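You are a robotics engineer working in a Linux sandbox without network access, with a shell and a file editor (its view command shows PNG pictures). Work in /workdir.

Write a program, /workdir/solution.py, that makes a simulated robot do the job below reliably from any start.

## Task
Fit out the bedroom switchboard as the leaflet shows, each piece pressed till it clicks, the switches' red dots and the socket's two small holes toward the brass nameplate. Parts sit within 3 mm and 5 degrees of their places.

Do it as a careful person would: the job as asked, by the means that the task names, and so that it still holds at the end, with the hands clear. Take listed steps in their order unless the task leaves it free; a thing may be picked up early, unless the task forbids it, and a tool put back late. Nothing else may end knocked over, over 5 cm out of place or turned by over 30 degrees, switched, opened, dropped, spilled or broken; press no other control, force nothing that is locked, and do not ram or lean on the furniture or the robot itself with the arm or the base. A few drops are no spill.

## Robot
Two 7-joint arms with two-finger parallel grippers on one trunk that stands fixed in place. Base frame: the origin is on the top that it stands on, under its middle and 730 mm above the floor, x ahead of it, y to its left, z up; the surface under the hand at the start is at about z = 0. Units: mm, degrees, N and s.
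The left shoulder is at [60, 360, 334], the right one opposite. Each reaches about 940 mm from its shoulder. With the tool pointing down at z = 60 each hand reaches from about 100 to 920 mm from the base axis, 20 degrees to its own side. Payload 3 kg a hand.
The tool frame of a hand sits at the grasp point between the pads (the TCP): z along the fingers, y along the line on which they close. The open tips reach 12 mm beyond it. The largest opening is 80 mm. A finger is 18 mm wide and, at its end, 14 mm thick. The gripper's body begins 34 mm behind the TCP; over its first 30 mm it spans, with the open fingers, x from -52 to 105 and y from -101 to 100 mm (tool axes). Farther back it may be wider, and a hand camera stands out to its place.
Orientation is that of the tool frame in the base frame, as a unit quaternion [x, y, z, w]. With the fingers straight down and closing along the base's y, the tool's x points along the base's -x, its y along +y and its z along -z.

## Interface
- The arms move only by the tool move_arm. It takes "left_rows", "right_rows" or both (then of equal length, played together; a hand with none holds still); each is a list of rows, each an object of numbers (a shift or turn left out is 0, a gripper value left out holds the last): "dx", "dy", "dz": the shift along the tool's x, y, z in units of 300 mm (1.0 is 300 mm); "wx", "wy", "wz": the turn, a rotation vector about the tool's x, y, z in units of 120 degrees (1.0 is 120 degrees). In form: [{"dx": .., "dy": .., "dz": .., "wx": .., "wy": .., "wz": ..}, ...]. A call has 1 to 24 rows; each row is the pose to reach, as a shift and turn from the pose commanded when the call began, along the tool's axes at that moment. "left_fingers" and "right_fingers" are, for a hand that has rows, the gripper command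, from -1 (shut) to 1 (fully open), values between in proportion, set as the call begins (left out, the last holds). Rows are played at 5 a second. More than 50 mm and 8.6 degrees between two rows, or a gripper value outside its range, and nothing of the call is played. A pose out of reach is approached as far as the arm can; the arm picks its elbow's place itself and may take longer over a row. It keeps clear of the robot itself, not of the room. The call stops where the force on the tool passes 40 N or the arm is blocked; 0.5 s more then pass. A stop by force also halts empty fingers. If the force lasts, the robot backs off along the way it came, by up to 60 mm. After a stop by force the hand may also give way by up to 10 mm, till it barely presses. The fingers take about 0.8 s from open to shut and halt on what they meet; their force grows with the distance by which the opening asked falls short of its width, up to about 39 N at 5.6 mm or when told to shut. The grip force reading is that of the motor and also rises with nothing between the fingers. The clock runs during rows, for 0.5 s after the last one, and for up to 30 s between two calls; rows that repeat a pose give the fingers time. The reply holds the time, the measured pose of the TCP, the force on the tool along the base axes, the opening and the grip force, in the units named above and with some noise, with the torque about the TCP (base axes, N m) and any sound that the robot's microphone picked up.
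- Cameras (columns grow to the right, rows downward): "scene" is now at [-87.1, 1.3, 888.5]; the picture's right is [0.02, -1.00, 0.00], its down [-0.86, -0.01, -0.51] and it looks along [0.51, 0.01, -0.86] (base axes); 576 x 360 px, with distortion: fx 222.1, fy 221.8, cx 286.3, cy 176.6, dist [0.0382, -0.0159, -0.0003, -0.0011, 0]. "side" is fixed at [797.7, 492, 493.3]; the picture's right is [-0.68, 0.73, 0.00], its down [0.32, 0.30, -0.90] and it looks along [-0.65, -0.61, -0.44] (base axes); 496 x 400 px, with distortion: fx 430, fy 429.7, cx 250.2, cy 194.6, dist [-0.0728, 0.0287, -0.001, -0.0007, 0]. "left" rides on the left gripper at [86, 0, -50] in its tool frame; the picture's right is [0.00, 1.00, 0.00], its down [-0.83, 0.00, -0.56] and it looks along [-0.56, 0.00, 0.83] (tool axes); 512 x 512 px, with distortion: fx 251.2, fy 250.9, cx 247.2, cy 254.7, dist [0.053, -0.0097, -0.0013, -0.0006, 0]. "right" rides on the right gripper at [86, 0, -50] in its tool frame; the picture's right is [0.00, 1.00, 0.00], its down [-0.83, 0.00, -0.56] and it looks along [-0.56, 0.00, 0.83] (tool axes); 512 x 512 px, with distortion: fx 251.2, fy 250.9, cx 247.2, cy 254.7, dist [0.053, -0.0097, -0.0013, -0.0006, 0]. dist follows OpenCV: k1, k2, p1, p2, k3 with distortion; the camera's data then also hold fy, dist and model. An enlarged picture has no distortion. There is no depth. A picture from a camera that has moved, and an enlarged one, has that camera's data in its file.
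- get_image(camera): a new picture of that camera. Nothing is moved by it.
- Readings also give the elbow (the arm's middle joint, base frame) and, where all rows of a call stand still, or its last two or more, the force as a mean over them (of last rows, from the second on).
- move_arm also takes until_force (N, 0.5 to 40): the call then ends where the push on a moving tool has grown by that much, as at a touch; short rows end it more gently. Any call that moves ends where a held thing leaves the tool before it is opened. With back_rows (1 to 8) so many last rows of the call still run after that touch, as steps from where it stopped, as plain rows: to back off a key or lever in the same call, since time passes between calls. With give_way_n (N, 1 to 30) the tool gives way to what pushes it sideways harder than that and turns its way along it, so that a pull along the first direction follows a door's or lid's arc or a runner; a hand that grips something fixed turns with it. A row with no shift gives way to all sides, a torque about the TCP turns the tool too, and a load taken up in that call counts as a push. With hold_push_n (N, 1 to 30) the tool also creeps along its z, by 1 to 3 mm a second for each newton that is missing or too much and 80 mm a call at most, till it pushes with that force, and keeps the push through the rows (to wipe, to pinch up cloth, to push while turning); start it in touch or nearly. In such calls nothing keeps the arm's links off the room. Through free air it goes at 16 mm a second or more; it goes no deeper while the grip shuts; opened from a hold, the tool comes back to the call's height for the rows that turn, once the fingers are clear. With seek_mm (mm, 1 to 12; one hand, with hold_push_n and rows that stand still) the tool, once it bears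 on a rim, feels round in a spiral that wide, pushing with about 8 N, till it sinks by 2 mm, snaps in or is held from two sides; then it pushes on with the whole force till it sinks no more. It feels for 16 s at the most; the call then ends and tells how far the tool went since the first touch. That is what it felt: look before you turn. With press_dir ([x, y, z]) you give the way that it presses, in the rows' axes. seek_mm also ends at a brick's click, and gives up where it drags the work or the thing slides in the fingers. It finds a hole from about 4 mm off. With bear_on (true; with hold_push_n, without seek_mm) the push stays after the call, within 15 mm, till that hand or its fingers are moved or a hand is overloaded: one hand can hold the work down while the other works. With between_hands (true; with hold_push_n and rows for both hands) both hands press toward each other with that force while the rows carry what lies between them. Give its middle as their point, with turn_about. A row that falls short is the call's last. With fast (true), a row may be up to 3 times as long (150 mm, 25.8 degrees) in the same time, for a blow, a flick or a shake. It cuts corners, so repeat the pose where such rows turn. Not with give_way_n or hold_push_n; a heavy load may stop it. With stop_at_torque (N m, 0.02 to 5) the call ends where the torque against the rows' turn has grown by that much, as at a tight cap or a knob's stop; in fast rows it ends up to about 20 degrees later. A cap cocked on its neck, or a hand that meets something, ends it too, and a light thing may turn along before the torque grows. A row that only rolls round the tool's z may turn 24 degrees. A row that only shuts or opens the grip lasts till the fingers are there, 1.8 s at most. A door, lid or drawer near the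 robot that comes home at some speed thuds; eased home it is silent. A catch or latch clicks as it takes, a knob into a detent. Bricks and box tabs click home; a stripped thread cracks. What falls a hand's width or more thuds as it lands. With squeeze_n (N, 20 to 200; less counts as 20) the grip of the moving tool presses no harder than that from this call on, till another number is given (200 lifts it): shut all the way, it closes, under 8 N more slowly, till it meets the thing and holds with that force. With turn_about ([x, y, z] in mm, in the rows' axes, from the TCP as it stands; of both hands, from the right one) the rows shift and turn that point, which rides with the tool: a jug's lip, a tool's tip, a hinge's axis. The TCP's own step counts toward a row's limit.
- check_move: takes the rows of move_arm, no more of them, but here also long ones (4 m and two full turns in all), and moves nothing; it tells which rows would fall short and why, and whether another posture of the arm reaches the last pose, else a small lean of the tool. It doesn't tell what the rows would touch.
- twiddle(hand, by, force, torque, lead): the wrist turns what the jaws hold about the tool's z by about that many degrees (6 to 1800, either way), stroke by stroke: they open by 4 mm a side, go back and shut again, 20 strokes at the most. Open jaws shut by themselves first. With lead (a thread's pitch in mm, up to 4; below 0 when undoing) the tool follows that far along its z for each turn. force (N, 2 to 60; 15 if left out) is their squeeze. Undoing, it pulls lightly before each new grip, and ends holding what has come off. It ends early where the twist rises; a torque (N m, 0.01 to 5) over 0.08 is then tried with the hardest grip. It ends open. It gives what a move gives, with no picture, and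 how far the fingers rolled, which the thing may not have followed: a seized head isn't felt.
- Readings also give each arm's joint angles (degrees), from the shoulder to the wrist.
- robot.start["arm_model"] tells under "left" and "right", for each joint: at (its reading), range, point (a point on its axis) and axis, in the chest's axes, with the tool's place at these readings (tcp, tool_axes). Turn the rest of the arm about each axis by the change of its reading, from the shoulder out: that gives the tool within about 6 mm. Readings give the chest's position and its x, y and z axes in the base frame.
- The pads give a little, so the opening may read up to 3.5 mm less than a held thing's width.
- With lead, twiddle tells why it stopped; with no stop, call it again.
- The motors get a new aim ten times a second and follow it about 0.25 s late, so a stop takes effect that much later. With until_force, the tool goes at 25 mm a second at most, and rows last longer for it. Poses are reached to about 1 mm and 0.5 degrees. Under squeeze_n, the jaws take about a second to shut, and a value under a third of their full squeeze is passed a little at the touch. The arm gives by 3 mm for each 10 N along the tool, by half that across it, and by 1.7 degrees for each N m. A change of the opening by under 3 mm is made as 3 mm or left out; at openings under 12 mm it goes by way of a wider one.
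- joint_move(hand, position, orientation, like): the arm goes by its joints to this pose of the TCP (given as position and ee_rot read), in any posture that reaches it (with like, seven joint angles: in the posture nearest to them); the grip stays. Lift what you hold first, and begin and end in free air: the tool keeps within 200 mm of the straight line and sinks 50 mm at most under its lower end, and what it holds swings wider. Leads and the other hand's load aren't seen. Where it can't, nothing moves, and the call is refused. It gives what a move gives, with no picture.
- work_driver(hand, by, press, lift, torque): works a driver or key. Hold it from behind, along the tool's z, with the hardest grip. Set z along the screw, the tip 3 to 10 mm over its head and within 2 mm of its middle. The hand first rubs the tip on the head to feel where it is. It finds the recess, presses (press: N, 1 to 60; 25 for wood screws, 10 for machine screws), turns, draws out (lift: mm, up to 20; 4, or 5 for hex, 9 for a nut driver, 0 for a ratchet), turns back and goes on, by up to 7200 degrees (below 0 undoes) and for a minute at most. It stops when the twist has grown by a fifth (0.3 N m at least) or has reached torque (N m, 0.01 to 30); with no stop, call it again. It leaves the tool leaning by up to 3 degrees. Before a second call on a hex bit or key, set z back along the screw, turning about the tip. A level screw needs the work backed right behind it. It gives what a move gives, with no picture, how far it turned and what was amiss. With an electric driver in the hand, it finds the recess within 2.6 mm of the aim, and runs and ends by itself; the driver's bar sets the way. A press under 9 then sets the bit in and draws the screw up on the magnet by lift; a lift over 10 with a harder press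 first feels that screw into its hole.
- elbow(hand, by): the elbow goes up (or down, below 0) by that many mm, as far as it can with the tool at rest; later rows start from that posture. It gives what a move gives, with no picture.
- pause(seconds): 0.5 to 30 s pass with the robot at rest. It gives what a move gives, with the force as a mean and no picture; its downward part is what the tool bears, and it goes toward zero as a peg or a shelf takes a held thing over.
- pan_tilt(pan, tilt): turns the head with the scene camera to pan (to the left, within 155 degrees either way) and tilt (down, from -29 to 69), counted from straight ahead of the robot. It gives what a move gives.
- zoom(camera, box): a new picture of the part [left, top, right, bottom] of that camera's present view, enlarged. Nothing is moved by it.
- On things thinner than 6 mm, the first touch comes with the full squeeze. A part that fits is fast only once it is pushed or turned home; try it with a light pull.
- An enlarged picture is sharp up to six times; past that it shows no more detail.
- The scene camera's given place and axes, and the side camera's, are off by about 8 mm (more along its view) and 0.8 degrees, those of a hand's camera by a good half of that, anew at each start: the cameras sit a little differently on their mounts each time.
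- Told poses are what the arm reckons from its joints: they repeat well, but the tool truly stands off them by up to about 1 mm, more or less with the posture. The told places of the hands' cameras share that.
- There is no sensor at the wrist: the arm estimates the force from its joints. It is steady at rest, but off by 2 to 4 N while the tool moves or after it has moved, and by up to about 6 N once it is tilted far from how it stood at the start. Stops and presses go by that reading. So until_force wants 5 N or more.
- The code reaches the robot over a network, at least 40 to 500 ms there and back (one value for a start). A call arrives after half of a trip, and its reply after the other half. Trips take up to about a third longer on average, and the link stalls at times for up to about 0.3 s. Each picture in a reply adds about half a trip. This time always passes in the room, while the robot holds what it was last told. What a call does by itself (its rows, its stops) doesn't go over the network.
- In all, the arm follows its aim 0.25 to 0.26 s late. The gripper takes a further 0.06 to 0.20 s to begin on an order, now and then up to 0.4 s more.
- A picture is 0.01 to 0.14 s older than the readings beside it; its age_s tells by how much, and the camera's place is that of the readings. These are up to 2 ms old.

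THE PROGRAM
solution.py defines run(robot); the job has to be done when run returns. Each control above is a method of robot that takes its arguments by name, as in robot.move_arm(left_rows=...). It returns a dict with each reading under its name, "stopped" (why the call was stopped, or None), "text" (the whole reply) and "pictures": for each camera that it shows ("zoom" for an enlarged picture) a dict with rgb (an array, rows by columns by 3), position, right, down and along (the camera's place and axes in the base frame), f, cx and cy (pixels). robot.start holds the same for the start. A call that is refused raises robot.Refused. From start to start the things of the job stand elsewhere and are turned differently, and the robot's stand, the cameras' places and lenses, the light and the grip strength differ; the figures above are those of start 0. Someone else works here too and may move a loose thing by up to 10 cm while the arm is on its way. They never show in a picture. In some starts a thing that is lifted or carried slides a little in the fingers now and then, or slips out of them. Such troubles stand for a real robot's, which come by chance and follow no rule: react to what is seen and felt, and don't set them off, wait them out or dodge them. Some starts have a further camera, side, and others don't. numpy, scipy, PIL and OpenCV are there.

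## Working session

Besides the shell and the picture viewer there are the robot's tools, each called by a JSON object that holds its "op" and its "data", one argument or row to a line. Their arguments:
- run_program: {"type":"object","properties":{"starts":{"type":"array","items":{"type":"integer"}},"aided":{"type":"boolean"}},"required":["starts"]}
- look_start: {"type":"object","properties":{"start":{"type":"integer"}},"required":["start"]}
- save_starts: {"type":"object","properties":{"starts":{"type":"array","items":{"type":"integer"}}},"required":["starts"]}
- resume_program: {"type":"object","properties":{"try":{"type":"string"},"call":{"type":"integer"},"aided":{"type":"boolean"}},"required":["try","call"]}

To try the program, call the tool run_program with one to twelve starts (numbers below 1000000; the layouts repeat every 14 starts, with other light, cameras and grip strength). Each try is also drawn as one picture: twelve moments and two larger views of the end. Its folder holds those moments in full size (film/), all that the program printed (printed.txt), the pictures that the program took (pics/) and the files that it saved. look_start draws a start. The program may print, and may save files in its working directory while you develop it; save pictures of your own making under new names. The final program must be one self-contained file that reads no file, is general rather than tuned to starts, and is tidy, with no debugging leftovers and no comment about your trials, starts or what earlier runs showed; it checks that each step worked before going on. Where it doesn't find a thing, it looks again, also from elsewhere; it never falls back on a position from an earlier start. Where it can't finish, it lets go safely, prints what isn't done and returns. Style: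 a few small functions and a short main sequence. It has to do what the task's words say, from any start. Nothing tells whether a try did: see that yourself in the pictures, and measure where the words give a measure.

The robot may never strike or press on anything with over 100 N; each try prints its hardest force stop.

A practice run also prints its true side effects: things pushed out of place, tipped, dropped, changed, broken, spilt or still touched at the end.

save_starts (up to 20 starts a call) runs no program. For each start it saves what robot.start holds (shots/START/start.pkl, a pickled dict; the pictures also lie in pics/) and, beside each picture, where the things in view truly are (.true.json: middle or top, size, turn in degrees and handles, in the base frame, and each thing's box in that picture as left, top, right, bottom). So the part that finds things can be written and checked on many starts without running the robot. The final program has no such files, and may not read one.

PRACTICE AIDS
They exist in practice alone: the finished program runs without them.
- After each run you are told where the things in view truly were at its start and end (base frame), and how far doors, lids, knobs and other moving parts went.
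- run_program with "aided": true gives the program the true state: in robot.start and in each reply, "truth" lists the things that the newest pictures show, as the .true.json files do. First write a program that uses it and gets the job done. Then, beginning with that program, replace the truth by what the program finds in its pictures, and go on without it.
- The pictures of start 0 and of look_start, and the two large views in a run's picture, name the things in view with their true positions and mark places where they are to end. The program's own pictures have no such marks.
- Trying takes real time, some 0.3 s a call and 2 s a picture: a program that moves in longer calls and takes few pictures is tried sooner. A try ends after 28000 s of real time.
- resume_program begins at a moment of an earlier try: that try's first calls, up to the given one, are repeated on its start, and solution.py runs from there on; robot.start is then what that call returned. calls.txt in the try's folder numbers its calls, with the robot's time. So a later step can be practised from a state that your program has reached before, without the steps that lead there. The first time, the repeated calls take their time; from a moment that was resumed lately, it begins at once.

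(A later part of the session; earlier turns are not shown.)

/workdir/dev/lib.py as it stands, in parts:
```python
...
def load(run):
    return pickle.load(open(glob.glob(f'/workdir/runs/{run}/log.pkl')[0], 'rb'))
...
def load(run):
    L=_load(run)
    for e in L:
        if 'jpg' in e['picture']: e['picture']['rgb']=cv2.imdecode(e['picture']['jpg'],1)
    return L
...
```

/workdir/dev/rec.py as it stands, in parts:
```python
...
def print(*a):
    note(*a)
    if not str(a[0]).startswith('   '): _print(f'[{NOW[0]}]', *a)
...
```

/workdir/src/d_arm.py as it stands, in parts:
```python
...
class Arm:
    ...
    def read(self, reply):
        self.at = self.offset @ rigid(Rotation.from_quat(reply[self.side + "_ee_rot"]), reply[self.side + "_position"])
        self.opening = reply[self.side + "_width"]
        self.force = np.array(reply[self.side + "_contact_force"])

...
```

View /workdir/pics/b.png

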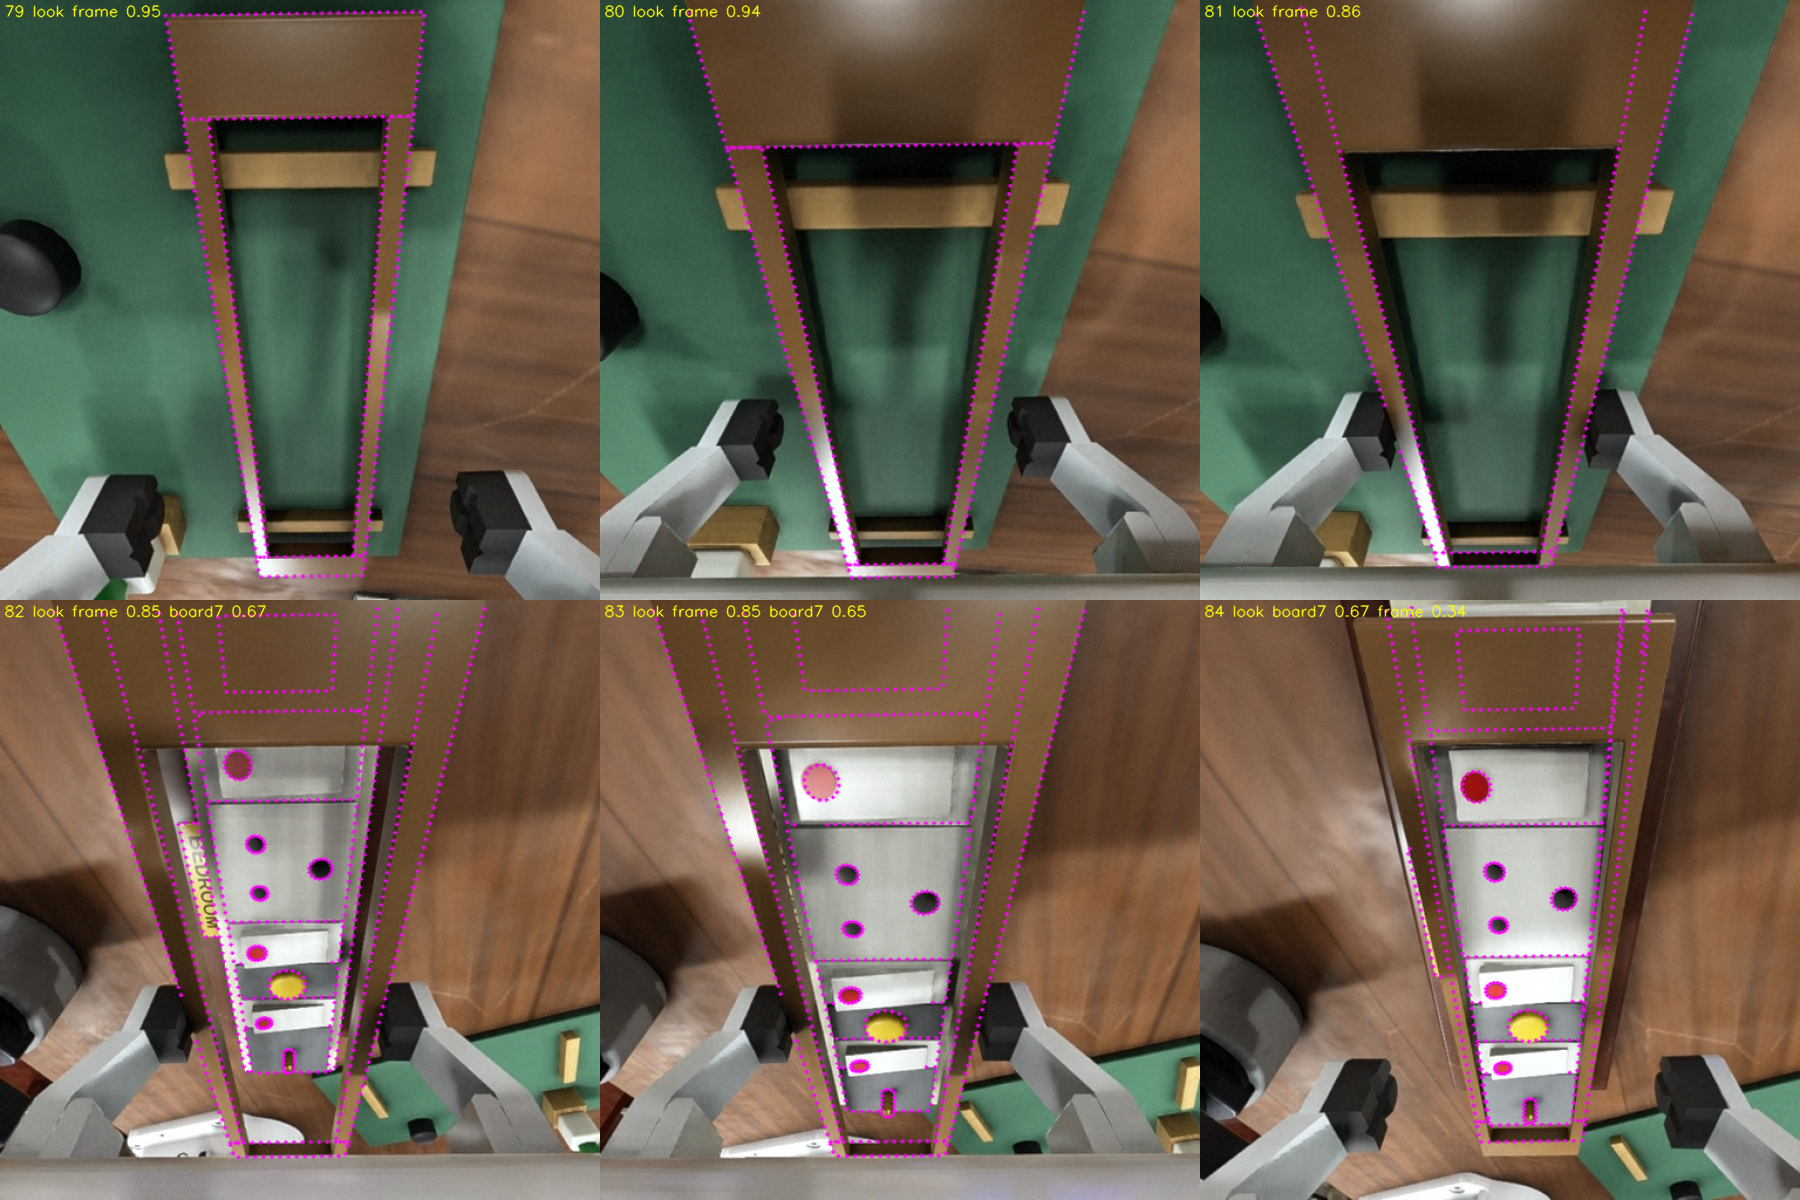

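View /workdir/pics/a.png

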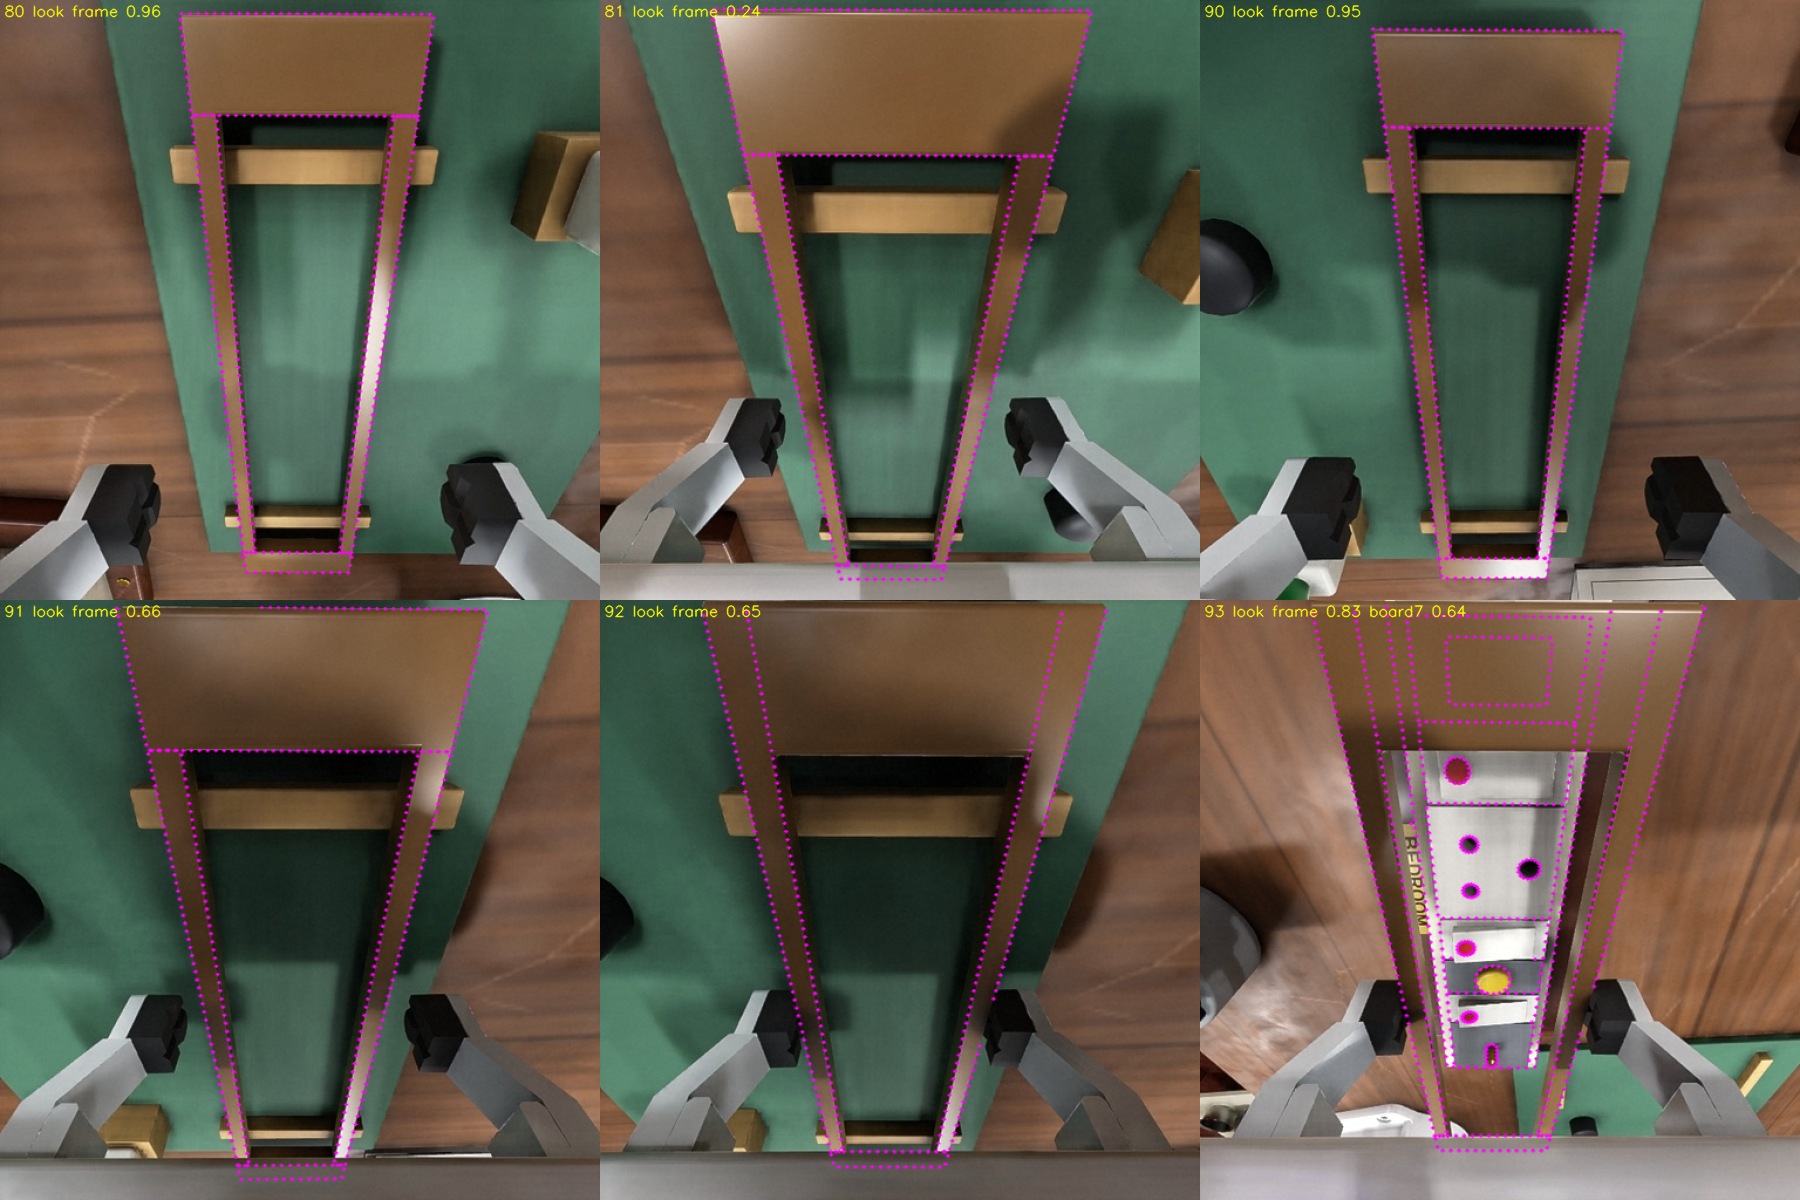

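```bash
cd /workdir; cut -c1-330 runs/017_start17/trace.txt | head -50; echo; cat runs/017_start17/printed.txt
```

```text
[7 t16]   v1 survey/find_board board0 sure 0.97 moved [-0.1  0.2 -0.3 -0.   0.   0. ] at [198.3 -76.3  -4.8] -79.0
[10 t46]   v2 survey/calibrate board0 sure 0.98 moved [ 6.2 -6.2 -3.1 -0.1  0.   0.4] at [204.5 -82.5  -3.1] -78.6
[12 t50]   v3 survey/calibrate board0 sure 0.99 moved [ 0.6  3.4  0.9 -0.1  0.2  0. ] at [205.3 -78.4   0.9] -78.6
[14 t52]   v4 survey/calibrate board0 sure 1.00 moved [-0.1  0.5  0.   0.2  0.  -0.1] at [201.7 -78.9   0. ] -78.6
[16 t56]   v5 survey/calibrate board0 sure 1.00 moved [-0.2  0.   0.5  0.1  0.2  0. ] at [201.4 -78.8   0.5] -78.9
[22 t72]   v7 survey/calibrate board0 sure 0.99 moved [ 0.5 -0.2 -4.5  0.2  0.1  0. ] at [198.9 -76.5  -4.5] -79.0
[24 t75]   v8 survey/calibrate board0 sure 0.98 moved [ 1.5  2.5 -1.  -0.   0.1 -0.1] at [200.2 -75.1  -1. ] -79.0
[26 t78]   v9 survey/calibrate board0 sure 1.00 moved [-0.1 -0.5  0.1 -0.2  0.1  0. ] at [201.8 -77.6   0.1] -79.3
[28 t82]   v10 survey/calibrate board0 sure 1.00 moved [-0.1  0.1  0.4 -0.1  0.2 -0. ] at [201.7 -77.6   0.4] -79.0
[47 t127] MOVE socket [288.6 262.8   9. ] right w45 yaw 1 lean 0 -> seat 11
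[49 t144]   v25 pick/look socket sure 1.00 moved [ 0.5 -1.  -1.1 -0.  -0.   0.4] at [289.1 261.8   7.9] -88.5
[51 t148]   v26 pick/look socket sure 1.00 moved [ 0.   0.2 -0.2 -0.  -0.   0. ] at [289.1 262.    7.7] -88.5
[54 t151]   v27 pick/look socket sure 0.98 moved [-0.1  0.4 -1.4  0.  -0.   0. ] at [289.3 261.8   8.3] -88.5
[55 t153]     stopped: row 5 (right hand): the held thing left the tool | heard: None [273.1, 209.6, 134.4] [2.6, 1.1, 0.4] 0.0
[55 t153] Setback: the right hand did not get where it was sent.
[90 t271] Setback: no socket was found.
[122 t384] Setback: no socket was found.
[156 t508] Setback: no socket was found.
[188 t624] Setback: no socket was found.
[189 t632] Done: 0
[189 t632] views 102 sim 632s real 1421s cpu 303s

[55] Setback: the right hand did not get where it was sent.
[90] Setback: no socket was found.
[122] Setback: no socket was found.
[156] Setback: no socket was found.
[188] Setback: no socket was found.
[189] Done: 0
[189] views 102 sim 632s real 1421s cpu 303s
```

```bash
cd /workdir; for s in 18 22 24; do echo == $s; grep -B7 -A3 "Setback" runs/017_start$s/trace.txt | cut -c1-420; done
```

```text
== 18
[299 t609]     stopped:  | heard: snap [203.0, -43.0, 65.1] [-0.7, 2.4, 12.4] 59.2
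[299 t609]    press 0.5 [-0.7  2.4 12.4] True
[303 t614]   v85 press/look board7 sure 0.75 moved [-0.3  0.1  0.2  0.   0.  -0. ] at [201.7 -71.1   0.3] -91.9
[303 t614]   v85 press/look frame sure 0.88 moved [ 0.1  0.  -0.7 -0.1 -0.1  0. ] at [202.  -70.9  51.6] 88.1
[303 t614]    seated [ 0.1 -0.1 -0.7 -0.1  0.1  0. ] 0.8768115942028986
[303 t614] MOVE knob [ 255.7 -433.5    7.6] right w29.7 yaw -60 lean 30 -> seat 118
[306 t624]     TEXT ["right hand out of reach, approached as far as the arm can: row 11 (row 11: the arm would meet the robot's body; short by 21.0 mm and 0.0 degrees)", "right joints allow a turn about the tool's z of: [70.0, 0.0]"] [-48.8, -23.2, -10.5, 154.0, -5.5, 49.0, -24.8] [-149.9, 57.8, 96.6, 169.1, -45.6, 69.9, 64.0]
[306 t624] Setback: the right hand did not get where it was sent.
[310 t633]   v87 survey/find_board board8 sure 0.88 moved [-0.1  0.1 -0.1  0.1  0.2 -0. ] at [202.1 -69.9  -0.5] -91.9
[310 t633]   v87 survey/find_board board8 sure 0.63 moved [-0.1  0.2 -0.   0.1  0.2 -0. ] at [202.1 -69.9  -0.4] 88.1
[326 t714] MOVE knob [ 255.9 -433.5    7.4] right w29.7 yaw -30 lean 30 -> seat 88
== 22
[296 t606]     stopped:  | heard: snap [212.3, -47.5, 64.7] [-0.3, 0.1, 16.8] 59.2
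[296 t606]    press -0.7 [-0.3  0.1 16.8] True
[300 t610]   v83 press/look board7 sure 0.93 moved [ 0.2  0.3 -0.   0.   0.  -0. ] at [212.7 -75.    0.1] -89.8
[300 t610]   v83 press/look frame sure 0.85 moved [-0.2  0.1 -0.6 -0.2 -0.4 -0.3] at [212.7 -74.8  51.5] -90.1
[300 t610]    seated [-0.1 -0.2 -0.6  0.4 -0.2 -0.3] 0.8488372093023255
[300 t610] MOVE knob [ 247.7 -409.8    7.7] right w29.7 yaw -0 lean 30 -> seat 120
[303 t621]     TEXT ["right hand out of reach, approached as far as the arm can: row 14 (row 14: the arm would meet the robot's body; short by 18.0 mm and 0.0 degrees)", "right joints allow a turn about the tool's z of: [110.0, 0.0]", 'stops so far: 1, the hardest at 40 N'] [-38.3, -24.5, -20.9, 153.9, -11.2, 49.5, -20.1] [-126.5, 54.4, 100.8, 167.3, -52.2, 82.1, 32.0]
[303 t621] Setback: the right hand did not get where it was sent.
[313 t647] MOVE knob [ 247.7 -409.5    7.5] right w29.7 yaw -30 lean 30 -> seat 90
[315 t657]   v89 pick/look knob sure 0.94 moved [ 0.1  0.1 -0.2  0.  -0.   0.3] at [ 247.7 -409.5    7.2] 0.2
[317 t661]   v90 pick/look knob sure 0.93 moved [-0.  -0.3 -0.   0.  -0.   0.1] at [ 247.7 -409.7    7.2] 0.3
== 24
[16 t54]   v5 survey/calibrate board0 sure 1.00 moved [ 0.2  0.3 -0.3 -0.   0.  -0. ] at [216.4 -17.7  -0.3] -91.1
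[22 t70]   v7 survey/calibrate board0 sure 0.98 moved [-0.2 -0.1 -6.   0.1 -0.  -0. ] at [220.2 -14.9  -6. ] -91.2
[24 t73]   v8 survey/calibrate board0 sure 0.94 moved [ 0.6 -3.2  0.8  0.1  0.1 -0.1] at [219.8 -18.8   0.8] -91.3
[26 t76]   v9 survey/calibrate board0 sure 1.00 moved [-0.2  0.2  0.1  0.  -0.1 -0. ] at [216.2 -17.7   0.1] -91.3
[28 t79]   v10 survey/calibrate board0 sure 1.00 moved [ 0.4 -0.   0.3 -0.   0.1  0. ] at [216.7 -17.3   0.3] -91.6
[57 t178] MOVE socket [275.7 322.4   8.6] right w45 yaw -173 lean 0 -> seat 179
[60 t194]     TEXT ['right hand out of reach, approached as far as the arm can: row 9 (row 9: the arm would meet the other arm; short by 11.0 mm and 2.0 degrees)', "right joints allow a turn about the tool's z of: [0.0, -120.0]"] [-45.3, -23.2, -13.9, 153.9, -7.3, 48.8, -23.3] [33.5, 55.7, 52.3, 85.6, -47.6, 62.7, -88.8]
[60 t194] Setback: the right hand did not get where it was sent.
[90 t296] MOVE socket [275.8 322.5   8.5] right w45 yaw -173 lean 0 -> seat 179
[94 t310]   v45 pick/look socket sure 1.00 moved [ 1.8 -0.5 -0.1 -0.   0.1 -0.5] at [277.5 322.1   8.4] -83.1
[96 t314]   v46 pick/look socket sure 0.96 moved [-0.5  0.  -0.4 -0.   0.1 -0. ] at [277.1 322.1   8. ] -83.1
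--
[354 t736]     stopped:  | heard: snap [214.0, -97.6, 78.2] [0.3, 2.7, 16.5] 29.6
[354 t736]    press 0.7 [ 0.3  2.7 16.5] True
[358 t741]   v111 press/look board8 sure 0.87 moved [ 0.3  0.1  0.2  0.   0.1 -0.1] at [216.4 -17.9   0.5] -91.5
[358 t741]   v111 press/look knob sure 0.97 moved [-0.1  0.5 -0.6  0.   0.1 -0. ] at [214.  -97.9  63.8] -91.5
[358 t741]    seated [-0.5 -0.1 -0.6 -0.1  0.  -0. ] 0.9662921348314607
[358 t741] MOVE light [ 403.9 -362.7   10.5] right w36.2 yaw 171 lean 0 -> seat -2
[361 t755]     TEXT ["right hand out of reach, approached as far as the arm can: row 17 (row 17: the arm would meet the robot's body; short by 13.0 mm and 7.0 degrees)", "right joints allow a turn about the tool's z of: [190.0, -150.0]"] [-160.7, 71.5, 110.4, 147.7, -63.2, 84.9, 19.0] [-139.7, 82.7, 104.1, 162.3, -74.5, 87.4, -57.9]
[361 t755] Setback: the right hand did not get where it was sent.
[365 t764]   v113 survey/find_board board9 sure 0.83 moved [ 0.   0.1  0.1  0.3  0.1 -0.2] at [216.1 -17.1  -1.2] -91.4
[365 t764]   v113 survey/find_board board9 sure 0.57 moved [ 0.1  0.2  0.2  0.1 -0.  -0.2] at [216.2 -17.   -1.2] 88.6
[371 t809] MOVE light [ 403.8 -362.7   10.5] right w36.2 yaw -9 lean -0 -> seat 179
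```

View /workdir/runs/017_start17/film.png

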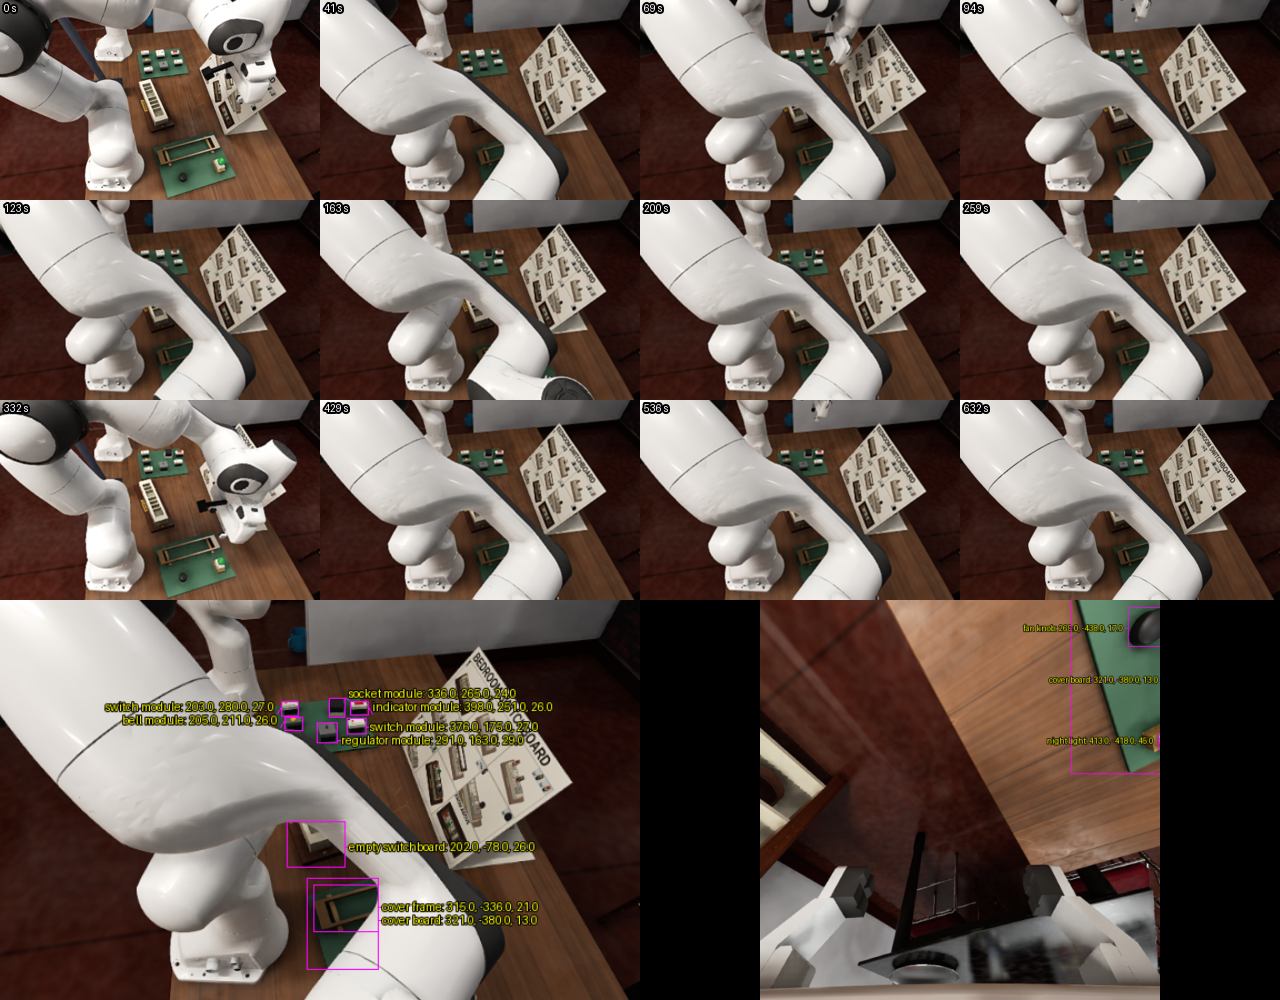

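```bash
cd /workdir; python3 - <<'E'
exec(open('dev/lib.py').read())
L=load('017_start17')
for i,e in enumerate(L[27:50],27): print(i,e['call'],e['why'],e['side'],[(f['name'],round(f['sure'],2)) for f in e['fits']][:12])
for t in L[32]['truth']: print(t)
E
```

```text
27 54 pick/look right [('socket', np.float64(0.98))]
28 61 find_board/lookout left [('board0', np.float64(0.93))]
29 63 survey/lookout left [('socket', np.float64(0.2)), ('socket', np.float64(0.2)), ('socket', np.float64(0.2)), ('socket', np.float64(0.2)), ('socket', 0.0), ('socket', 0.0), ('socket', 0.0), ('socket', 0.0), ('socket', np.float64(0.39)), ('socket', np.float64(0.2)), ('socket', np.float64(0.2)), ('socket', np.float64(0.26))]
30 64 survey/search left [('regulator', np.float64(0.8)), ('regulator', np.float64(0.77))]
31 65 survey/search left [('indicator', np.float64(1.0))]
32 66 survey/search left [('bell', np.float64(0.81))]
33 67 survey/search left [('switch', np.float64(0.88)), ('switch', np.float64(0.29))]
34 68 survey/search left [('switch', np.float64(0.96))]
35 69 survey/search left [('switch', np.float64(1.0))]
36 72 survey/lookout right [('socket', 0.0), ('socket', 0.0), ('socket', 0.0), ('socket', 0.0), ('socket', 0.0), ('socket', 0.0), ('socket', 0.0), ('socket', 0.0), ('socket', np.float64(0.33)), ('socket', np.float64(0.2)), ('socket', np.float64(0.19)), ('socket', np.float64(0.33))]
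37 73 survey/search right [('frame', np.float64(0.93))]
38 74 survey/search right [('knob', np.float64(0.74))]
39 75 survey/search right [('light', np.float64(0.99))]
40 78 survey/lookout left [('socket', 0.0), ('socket', 0.0), ('socket', 0.0), ('socket', 0.0), ('socket', np.float64(0.2)), ('socket', np.float64(0.2)), ('socket', np.float64(0.19)), ('socket', np.float64(0.2)), ('socket', np.float64(0.2)), ('socket', np.float64(0.2)), ('socket', np.float64(0.2)), ('socket', np.float64(0.2))]
41 80 survey/lookout left [('socket', 0.0), ('socket', 0.0), ('socket', 0.0), ('socket', 0.0), ('socket', 0.0), ('socket', 0.0), ('socket', 0.0), ('socket', 0.0), ('socket', 0.0), ('socket', 0.0), ('socket', 0.0), ('socket', 0.0)]
42 83 survey/lookout right [('socket', 0.0), ('socket', 0.0), ('socket', 0.0), ('socket', 0.0), ('socket', 0.0), ('socket', 0.0), ('socket', 0.0), ('socket', 0.0), ('socket', np.float64(0.33)), ('socket', np.float64(0.2)), ('socket', np.float64(0.2)), ('socket', np.float64(0.33))]
43 86 survey/lookout left [('socket', 0.0), ('socket', 0.0), ('socket', 0.0), ('socket', 0.0), ('socket', 0.0), ('socket', 0.0), ('socket', 0.0), ('socket', 0.0), ('socket', 0.0), ('socket', 0.0), ('socket', 0.0), ('socket', 0.0)]
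44 89 survey/lookout right [('socket', 0.0), ('socket', 0.0), ('socket', 0.0), ('socket', 0.0), ('socket', 0.0), ('socket', 0.0), ('socket', 0.0), ('socket', 0.0), ('socket', 0.0), ('socket', 0.0), ('socket', 0.0), ('socket', 0.0)]
45 90 survey/search right [('socket', np.float64(0.2)), ('socket', np.float64(0.2)), ('socket', np.float64(0.2)), ('socket', np.float64(0.2))]
46 93 find_board/lookout left [('board0', np.float64(0.93))]
47 95 survey/lookout left [('socket', np.float64(0.2)), ('socket', np.float64(0.2)), ('socket', np.float64(0.2)), ('socket', np.float64(0.2)), ('socket', 0.0), ('socket', 0.0), ('socket', 0.0), ('socket', 0.0), ('socket', np.float64(0.2)), ('socket', np.float64(0.2)), ('socket', np.float64(0.2)), ('socket', np.float64(0.26))]
48 96 survey/search left [('regulator', np.float64(0.8)), ('regulator', np.float64(0.76))]
49 97 survey/search left [('indicator', np.float64(1.0))]
{'name': 'empty switchboard', 'centre': [202.0, -78.0, 26.0], 'size': [290.0, 110.0, 52.0], 'yaw': -79.0, 'tilt': 0, 'foot_top_z': [0.0, 52.0]}
{'name': 'indicator module', 'centre': [398.0, 251.0, 26.0], 'size': [22.0, 45.0, 35.0], 'yaw': -94.0, 'tilt': 0, 'foot_top_z': [8.0, 43.0]}
{'name': 'bell module', 'centre': [205.0, 211.0, 26.0], 'size': [22.0, 45.0, 36.0], 'yaw': -89.0, 'tilt': 0, 'foot_top_z': [8.0, 44.0]}
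{'name': 'socket module', 'centre': [336.0, 265.0, 24.0], 'size': [45.0, 45.0, 32.0], 'yaw': -100.0, 'tilt': 180, 'foot_top_z': [8.0, 40.0]}
{'name': 'regulator module', 'centre': [291.0, 163.0, 29.0], 'size': [45.0, 45.0, 42.0], 'yaw': -89.0, 'tilt': 0, 'foot_top_z': [8.0, 50.0]}
{'name': 'switch module', 'centre': [203.0, 280.0, 27.0], 'size': [22.0, 45.0, 37.0], 'yaw': -89.0, 'tilt': 0, 'foot_top_z': [8.0, 45.0]}
{'name': 'switch module', 'centre': [207.0, 141.0, 27.0], 'size': [22.0, 45.0, 37.0], 'yaw': 91.0, 'tilt': 0, 'foot_top_z': [8.0, 45.0]}
{'name': 'switch module', 'centre': [376.0, 175.0, 27.0], 'size': [22.0, 45.0, 37.0], 'yaw': -89.0, 'tilt': 0, 'foot_top_z': [8.0, 45.0]}
{'name': 'cover frame', 'centre': [315.0, -336.0, 21.0], 'size': [250.0, 60.0, 9.0], 'yaw': 8.0, 'tilt': 0, 'foot_top_z': [16.0, 25.0]}
{'name': 'fan knob', 'centre': [269.0, -438.0, 17.0], 'size': [31.0, 31.0, 17.0], 'yaw': -82.0, 'tilt': 0, 'foot_top_z': [8.0, 25.0]}
{'name': 'night light', 'centre': [413.0, -418.0, 45.0], 'size': [36.0, 27.0, 67.0], 'yaw': -82.0, 'tilt': 0, 'foot_top_z': [11.0, 78.0]}
{'name': 'module board', 'centre': [290.0, 213.0, 4.0], 'size': [220.0, 260.0, 8.0], 'yaw': -89.0, 'tilt': 0, 'foot_top_z': [0.0, 8.0]}
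{'name': 'cover board', 'centre': [321.0, -380.0, 13.0], 'size': [200.0, 270.0, 26.0], 'yaw': -82.0, 'tilt': 0, 'foot_top_z': [0.0, 26.0]}
```

```bash
cd /workdir; for s in 21 25 20; do echo == $s; grep -m1 -B22 -A2 "Setback" runs/017_start$s/trace.txt | cut -c1-200; done; echo; grep -n "passed its limit" runs/017_start*/trace.txt | cut -c1-200
```

```text
== 21
[316 t574]    in [ 0.2 -0.   0.4 -0.  -0.2  0.2]
[317 t576]    press 0.3 [ 0.1 -1.   7.6] False
[318 t577]     stopped:  | heard: snap [220.9, -160.2, 79.9] [-0.4, -1.6, 14.0] 28.6
[318 t577]    press -0.8 [-0.4 -1.6 14. ] True
[322 t581]   v89 press/look board8 sure 0.91 moved [0.3 0.5 0.1 0.  0.  0.2] at [209.6 -86.9   1. ] -81.3
[322 t581]   v89 press/look knob sure 1.00 moved [ 0.   0.3 -0.9  0.   0.  -0. ] at [ 221.8 -166.5   63.6] 128.6
[322 t581]    seated [ 0.2 -0.2 -0.9 -0.  -0.  -0. ] 1.0
[322 t581] MOVE light [ 386.3 -435.6   10.4] right w36.2 yaw 175 lean -0 -> seat 9
[324 t586]   v90 pick/look light sure 0.91 moved [-0.4 -0.   0.4  0.1  0.   0.1] at [ 385.9 -435.6   10.8] 84.7
[326 t589]   v91 pick/look light sure 0.89 moved [ 0.1  0.   0.3  0.2  0.  -0.1] at [ 386.  -435.6   11.1] 84.6
[329 t593]   v92 pick/look light sure 0.88 moved [ 0.   0.4 -0.2  0.2 -0.1  0.2] at [ 386.1 -436.4   11.1] 84.3
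[332 t600]   v93 line_up/look light sure 0.93 moved [ 0.3 -0.2  0.4  0.  -0.3 -0. ] at [193.  -55.5  92.8] -80.9
[332 t600]   v93 line_up/look board9 sure 0.90 moved [-0.2  0.2 -0.8 -0.  -0.1 -0.1] at [209.8 -86.7   0.2] -81.4
[335 t603]   v94 line_up/look light sure 0.91 moved [-0.5  0.  -0.   0.  -0.1  0. ] at [195.8 -53.7  68.1] -80.9
[335 t603]   v94 line_up/look board9 sure 0.91 moved [-0.2  0.  -0.1  0.  -0.1 -0. ] at [209.8 -86.6   0.2] -81.5
[337 t606]    entry [ 0.1  0.  17.1 -0.2 -0.1  0. ]
[338 t607]     stopped: row 5 (right hand): TOUCH | heard: None [195.9, -53.3, 98.2] [-0.6, -0.3, -1.5] 35.4
[338 t607]    in [-0.5  0.3 13.5 -0.2 -0.1  0. ]
[339 t613]     stopped: row 2 (right hand): the force on the tool passed its limit at 43 N (the readings are from after the stop) | heard: snap [192.8, -61.7, 83.6] [0.8, 1.4, -3.0] 35.4
[339 t613]     TEXT ["right joints allow a turn about the tool's z of: [110.0, -260.0]", 'the right tool went since the first touch: [-3.4, -8.8, -10.0]', 'heard: snap', 'stops so far: 1, the hardest 
[339 t613]    sought [ 7.7 -4.4 -1.1 -0.8 -0.5  0.7] [ 0.8  1.4 -3. ]
[343 t617]   v95 press/look board9 sure 0.30 moved [ 2.   0.6 -0.3 -0.  -0.1  1.7] at [211.6 -88.2  -0. ] -79.8
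[343 t617] Setback: the switchboard is not where it was.
[347 t628]   v97 survey/find_board board9 sure 0.87 moved [ 0.2  0.3  0.   0.1 -0.  -0.1] at [205.1 -94.3  -0.1] -80.4
[347 t628]   v97 survey/find_board board9 sure 0.61 moved [ 0.2  0.3 -0.2  0.1 -0.  -0.1] at [205.1 -94.4  -0.2] 99.6
== 25
[288 t549]    press 0.4 [-2.1  5.1 17.4] False
[289 t551]     stopped:  | heard: snap [209.5, -40.3, 64.5] [-1.5, 6.6, 22.1] 59.3
[289 t551]    press -0.2 [-1.5  6.6 22.1] True
[293 t555]   v79 press/look board7 sure 0.95 moved [ 0.5 -0.3  0.1 -0.  -0.  -0. ] at [207.1 -69.2   0.4] -92.3
[293 t555]   v79 press/look frame sure 0.87 moved [-0.   0.1 -0.6 -0.1 -0.2 -0.1] at [207.4 -69.   51.8] 87.7
[293 t555]    seated [ 0.1  0.  -0.6 -0.2  0.1 -0.1] 0.8740458015267175
[293 t555] MOVE knob [ 254.7 -435.5    7. ] right w29.7 yaw -60 lean 30 -> seat 118
[297 t565]   v80 pick/look knob sure 0.97 moved [-0.1  1.   0.4 -0.   0.   0.1] at [ 254.7 -434.5    7.4] 0.3
[299 t568]   v81 pick/look knob sure 0.95 moved [ 0.1 -0.  -0.1 -0.   0.  -0.1] at [ 254.8 -434.6    7.3] 0.2
[302 t572]   v82 pick/look knob sure 0.87 moved [0.1 0.5 0.  0.  0.  0.2] at [ 254.5 -434.5    7.4] 0.0
[305 t582]   v83 line_up/look knob sure 0.97 moved [-0.1  0.1 -0.1 -0.   0.  -0. ] at [ 204.9 -149.2   90.8] 177.4
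[305 t582]   v83 line_up/look board8 sure 0.94 moved [ 0.6 -0.9 -0.3 -0.  -0.   0.6] at [205.6 -68.2   0.2] -91.6
[308 t585]   v84 line_up/look knob sure 0.94 moved [ 0.1 -0.   0.3 -0.   0.1 -0. ] at [ 204.5 -148.3   77.8] 178.4
[308 t585]   v84 line_up/look board8 sure 0.93 moved [-0.4 -0.  -0.3 -0.  -0.1 -0. ] at [206.  -68.1  -0.1] -91.7
[309 t586]    entry [-0.3 -0.  12.  -0.   0.3 -0. ]
[310 t588]     stopped: row 5 (right hand): TOUCH | heard: None [203.2, -143.5, 88.9] [-2.6, -0.3, -1.2] 28.5
[310 t588]    in [-0.3 -0.5  7.5 -0.   0.3 -0. ]
[311 t606]     TEXT ["right joints allow a turn about the tool's z of: [200.0, -180.0]", 'the right tool went since the first touch: [-3.2, -0.9, 0.0]'] [-35.6, -24.5, -23.6, 153.4, -12.4, 50.0, -19.3
[311 t606]    sought [ 2.9  0.6  0.2 -0.   0.3 -0.7] [-2.2 -5.2  8.7]
[312 t607]     stopped:  | heard: snap [199.6, -144.2, 80.4] [-1.6, -6.9, 14.4] 28.3
[312 t607]    press -0.9 [-1.6 -6.9 14.4] True
[316 t612]   v85 press/look board8 sure 0.36 moved [-1.5  0.3  0.2  0.   0.  -0.2] at [207.7 -68.5   0.1] -91.8
[316 t612] Setback: the switchboard is not where it was.
[343 t696] Setback: no knob was found.
[371 t779] Setback: no knob was found.
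== 20
[224 t413]   v65 pick/look switch sure 1.00 moved [ 0.   0.3  0.1 -0.  -0.  -0. ] at [ 343.9 -119.7    0.5] 9.3
[227 t416]   v66 pick/look switch sure 0.99 moved [ 0.1 -0.3  0.3  0.   0.   0.2] at [ 344.1 -119.7    0.4] 9.1
[229 t421]   v67 line_up/look switch sure 0.34 moved [ 0.1 -0.1  0.4 -0.   0.4  0. ] at [ 224.3 -175.    89.8] -79.5
[229 t421]   v67 line_up/look switch sure 0.95 moved [ 0.  -0.1  5.6 -0.  -0.1  0. ] at [ 224.3 -174.7   84.6] -79.5
[229 t421]   v67 line_up/look board6 sure 0.93 moved [ 0.   0.6 -0.1 -0.1  0.1  0. ] at [ 217.2 -128.5    0.4] -80.0
[232 t424]   v68 line_up/look switch sure 0.90 moved [ 0.1  0.  -0.1 -0.   0.1  0. ] at [ 224.8 -173.1   56.7] -80.0
[232 t424]   v68 line_up/look board6 sure 0.99 moved [-0.4  0.4  0.  -0.   0.1  0. ] at [ 217.5 -128.1    0.5] -80.0
[237 t430]    entry [ 0.6 -0.4 22.  -0.1  0.   0.1]
[238 t433]     stopped: row 12 (left hand): TOUCH | heard: None [224.7, -173.4, 76.5] [1.4, 0.9, -1.1] 43.8
[238 t433]    in [ 0.4 -0.   5.8 -0.1  0.2  0.1]
[239 t434]    press 5.8 [1.1 2.5 4.5] False
[240 t435]    press 5.8 [0.7 4.4 9.7] False
[241 t436]    press 5.7 [ 0.5  5.4 12. ] False
[242 t438]    press 2.7 [ 0.8  4.  10.9] False
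[243 t439]     stopped:  | heard: snap [224.8, -173.3, 71.3] [0.6, 4.4, 10.6] 43.8
[243 t439]    press 0.6 [ 0.6  4.4 10.6] True
[247 t443]   v69 press/look board6 sure 0.97 moved [ 0.1 -0.6 -0.   0.   0.   0. ] at [ 216.8 -128.3    0.5] -80.0
[247 t443]   v69 press/look switch sure 0.96 moved [-0.1 -0.2  0.1  0.   0.   0.1] at [ 224.7 -173.9   32.5] -80.0
[247 t443]    seated [ 0.2 -0.2  0.1  0.   0.   0.1] 0.9615384615384616
[247 t443] MOVE frame [ 298.2 -395.5   15.3] right w60 yaw 8 lean 30 -> seat 100
[251 t457]   v70 pick/look frame sure 0.82 moved [-4.3 -0.3 -0.4 -0.   0.3  0. ] at [ 293.9 -395.9   14.9] 8.1
[253 t461]   v71 pick/look frame sure 0.50 moved [ 0.1  0.   0.9  0.  -0.1  0. ] at [ 294.1 -395.8   15.8] 8.1
[253 t461] Setback: the frame is not where it was.
[264 t493] MOVE frame [ 298.3 -395.3   15.3] right w60 yaw 8 lean 22 -> seat 100
[266 t507]   v78 pick/look frame sure 0.87 moved [-0.2  0.1  0.   0.   0.1 -0. ] at [ 298.1 -395.3   15.4] 8.0

runs/017_start15/trace.txt:181:[290 t540]     stopped: row 3 (left hand): the force on the tool passed its limit at 47 N (the readings are from after the stop) | heard: None [208.6, 23.2, 72.7] [-0.2,
runs/017_start16/trace.txt:188:[313 t710]     stopped: row 2 (left hand): the force on the tool passed its limit at 40 N (the readings are from after the stop) | heard: None [219.3, 20.9, 71.3] [2.4, 
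runs/017_start20/trace.txt:19:[60 t156]     stopped: row 12 (right hand): the force on the tool passed its limit at 53 N (the readings are from after the stop) | heard: snap [211.7, -94.6, 66.9] [1.0,
runs/017_start20/trace.txt:21:[61 t157]     stopped: row 1 (right hand): the force on the tool passed its limit at 40 N (the readings are from after the stop) | heard: None [211.8, -94.6, 66.5] [0.7, 
runs/017_start20/trace.txt:22:[62 t158]     stopped: row 1 (right hand): the force on the tool passed its limit at 40 N (the readings are from after the stop) | heard: None [211.8, -94.5, 66.4] [1.9, 
runs/017_start21/trace.txt:207:[339 t613]     stopped: row 2 (right hand): the force on the tool passed its limit at 43 N (the readings are from after the stop) | heard: snap [192.8, -61.7, 83.6] [0.8
runs/017_start21/trace.txt:208:[339 t613]     TEXT ["right joints allow a turn about the tool's z of: [110.0, -260.0]", 'the right tool went since the first touch: [-3.4, -8.8, -10.0]', 'heard: snap',
runs/017_start22/trace.txt:22:[64 t174]     stopped: row 3 (right hand): the force on the tool passed its limit at 40 N (the readings are from after the stop) | heard: snap [213.1, -39.5, 65.2] [2.9, 
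```

```bash
cd /workdir; grep -h -B4 "sought" runs/017_start*/trace.txt | grep -E " entry| in |sought|first touch" | sed -e 's/TEXT.*\(the [a-z]* tool went[^]]*]\).*/\1/' | cut -c1-150; echo; sed -n 12,26p runs/017_start20/trace.txt | cut -c1-250;  sed -n 15,26p runs/017_start22/trace.txt | cut -c1-250
```

```text
[285 t518]    entry [-0.1 -0.  13.6 -0.1 -0.1 -0.1]
[286 t520]    in [-0.  -0.1  9.4 -0.2 -0.5  0. ]
[287 t537]     the left tool went since the first touch: [0.1, 2.7, -2.1]
[287 t537]    sought [-2.2 -0.5  7.5  0.1 -2.1 -1.1] [-0.5 -3.   8.1]
[306 t684]    entry [ 0.1 -0.4 14.   0.1 -0.1  0. ]
[307 t685]    in [-0.1  0.1 13.1  0.2  0.1  0.2]
[308 t703]     the left tool went since the first touch: [0.0, 2.5, -2.0]
[308 t703]    sought [ 2.   0.2  7.3 -0.1  0.5 -0.3] [-4.6 -2.9 10.3]
[310 t611]    in [-0.3  0.2  9.6  0.   0.2  0. ]
[311 t616]     the right tool went since the first touch: [0.2, -1.0, -7.5]
[311 t616]    sought [-1.5  0.3  2.3  0.   0.6  0. ] [ 1.4 -0.8  2.5]
[338 t607]    in [-0.5  0.3 13.5 -0.2 -0.1  0. ]
[339 t613]     the right tool went since the first touch: [-3.4, -8.8, -10.0]
[339 t613]    sought [ 7.7 -4.4 -1.1 -0.8 -0.5  0.7] [ 0.8  1.4 -3. ]
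[312 t624]    in [ 0.5  0.5  8.5  0.   0.  -0.3]
[313 t627]     the right tool went since the first touch: [0.3, -0.1, -7.0]
[313 t627]    sought [-0.4  0.3  1.2 -0.2  0.3  0.2] [ 0.4 -0.7  2.2]
[284 t542]    in [-0.2 -0.4 11.3  0.3 -0.1 -0.3]
[285 t546]     the left tool went since the first touch: [-0.8, 1.3, -10.4]
[285 t546]    sought [ 0.7 -0.   1.  -0.3  0.   0. ] [ 0.7 -0.2  1.2]
[309 t586]    entry [-0.3 -0.  12.  -0.   0.3 -0. ]
[310 t588]    in [-0.3 -0.5  7.5 -0.   0.3 -0. ]
[311 t606]     the right tool went since the first touch: [-3.2, -0.9, 0.0]
[311 t606]    sought [ 2.9  0.6  0.2 -0.   0.3 -0.7] [-2.2 -5.2  8.7]
[336 t688]    in [-0.1 -0.1 14.3 -0.1 -0.4  0.3]
[337 t694]     the left tool went since the first touch: [2.1, 0.1, -9.8]
[337 t694]    sought [-0.3  2.2  4.2 -0.6  0.4  0.4] [-0.1  1.7 -0.5]

[50 t140]   v25 pick/look socket sure 1.00 moved [-0.1 -0.   0.  -0.  -0.1 -0. ] at [278.8 236.3   8.3] -80.8
[53 t144]   v26 pick/look socket sure 1.00 moved [ 0.1 -0.1  0.2  0.1 -0.   0.1] at [278.8 236.7   8.2] -80.8
[55 t148]   v27 line_up/look socket sure 0.89 moved [ 0.   0.1 -0.1 -0.  -0.1 -0. ] at [210.3 -95.8  89.6] -80.5
[55 t148]   v27 line_up/look board0 sure 1.00 moved [-0.3 -0.1  0.   0.  -0.   0.5] at [ 215.9 -128.8    0. ] -80.2
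[58 t152]   v28 line_up/look socket sure 0.90 moved [-0.  -0.1 -0.  -0.   0.   0. ] at [209.9 -94.7  56.3] -79.9
[58 t152]   v28 line_up/look board0 sure 0.98 moved [-0.3  0.3 -0.2  0.   0.   0. ] at [ 216.2 -128.4   -0.2] -80.1
[59 t153]    entry [ 0.1 -0.5 22.1 -0.1 -0.   0.1]
[60 t156]     stopped: row 12 (right hand): the force on the tool passed its limit at 53 N (the readings are from after the stop) | heard: snap [211.7, -94.6, 66.9] [1.0, -0.6, -4.8] 44.2
[60 t156]    in [ 0.  -0.6  0.4  0.  -0.   0.3]
[61 t157]     stopped: row 1 (right hand): the force on the tool passed its limit at 40 N (the readings are from after the stop) | heard: None [211.8, -94.6, 66.5] [0.7, -0.5, -5.9] 44.2
[62 t158]     stopped: row 1 (right hand): the force on the tool passed its limit at 40 N (the readings are from after the stop) | heard: None [211.8, -94.5, 66.4] [1.9, 0.8, 0.3] 59.2
[65 t162]   v29 press/look board0 sure 0.99 moved [ 0.3 -0.5  0.3  0.  -0.   0.4] at [ 216.  -128.7    0.1] -79.7
[65 t162]   v29 press/look socket sure 0.90 moved [-0.2 -0.1  0.5 -0.   0.1  0.2] at [209.6 -94.9  32.6] -79.5
[65 t162]    seated [ 0.  -0.2  0.5 -0.1 -0.   0.2] 0.9034090909090909
[65 t162] MOVE regulator [294.7 136.5   8. ] left w45 yaw -171 lean -0 -> seat 10
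[55 t160]   v27 line_up/look board0 sure 1.00 moved [ 1.2  0.3 -0.2  0.   0.   0.5] at [214.2 -74.6  -0.2] -89.1
[58 t164]   v28 line_up/look socket sure 0.90 moved [ 0.   0.1  0.  -0.   0.1 -0. ] at [213.6 -40.5  56.6] -89.2
[58 t164]   v28 line_up/look board0 sure 0.97 moved [0.  0.1 0.1 0.1 0.  0. ] at [214.3 -74.6  -0.1] -89.1
[61 t168]    entry [-0.5  0.4 22.1  0.   0.2  0.1]
[62 t172]     stopped: row 12 (right hand): TOUCH | heard: None [213.2, -39.3, 66.3] [1.8, -0.5, 2.1] 44.2
[62 t172]    in [-0.2  0.1  1.1  0.   0.2  0.1]
[63 t173]    press 0.9 [ 1.9 -3.4 12. ] False
[64 t174]     stopped: row 3 (right hand): the force on the tool passed its limit at 40 N (the readings are from after the stop) | heard: snap [213.1, -39.5, 65.2] [2.9, -1.5, 3.1] 44.2
[64 t174]    press 0.0 [ 2.9 -1.5  3.1] True
[68 t179]   v29 press/look board0 sure 0.99 moved [-0.  -0.3 -0.1  0.   0.   0. ] at [214.1 -74.5  -0.1] -89.1
[68 t179]   v29 press/look socket sure 0.86 moved [-0.   0.   0.2  0.   0.1  0. ] at [213.4 -40.   32.1] -89.1
[68 t179]    seated [-0.  -0.   0.2 -0.1  0.   0. ] 0.8604651162790697
```

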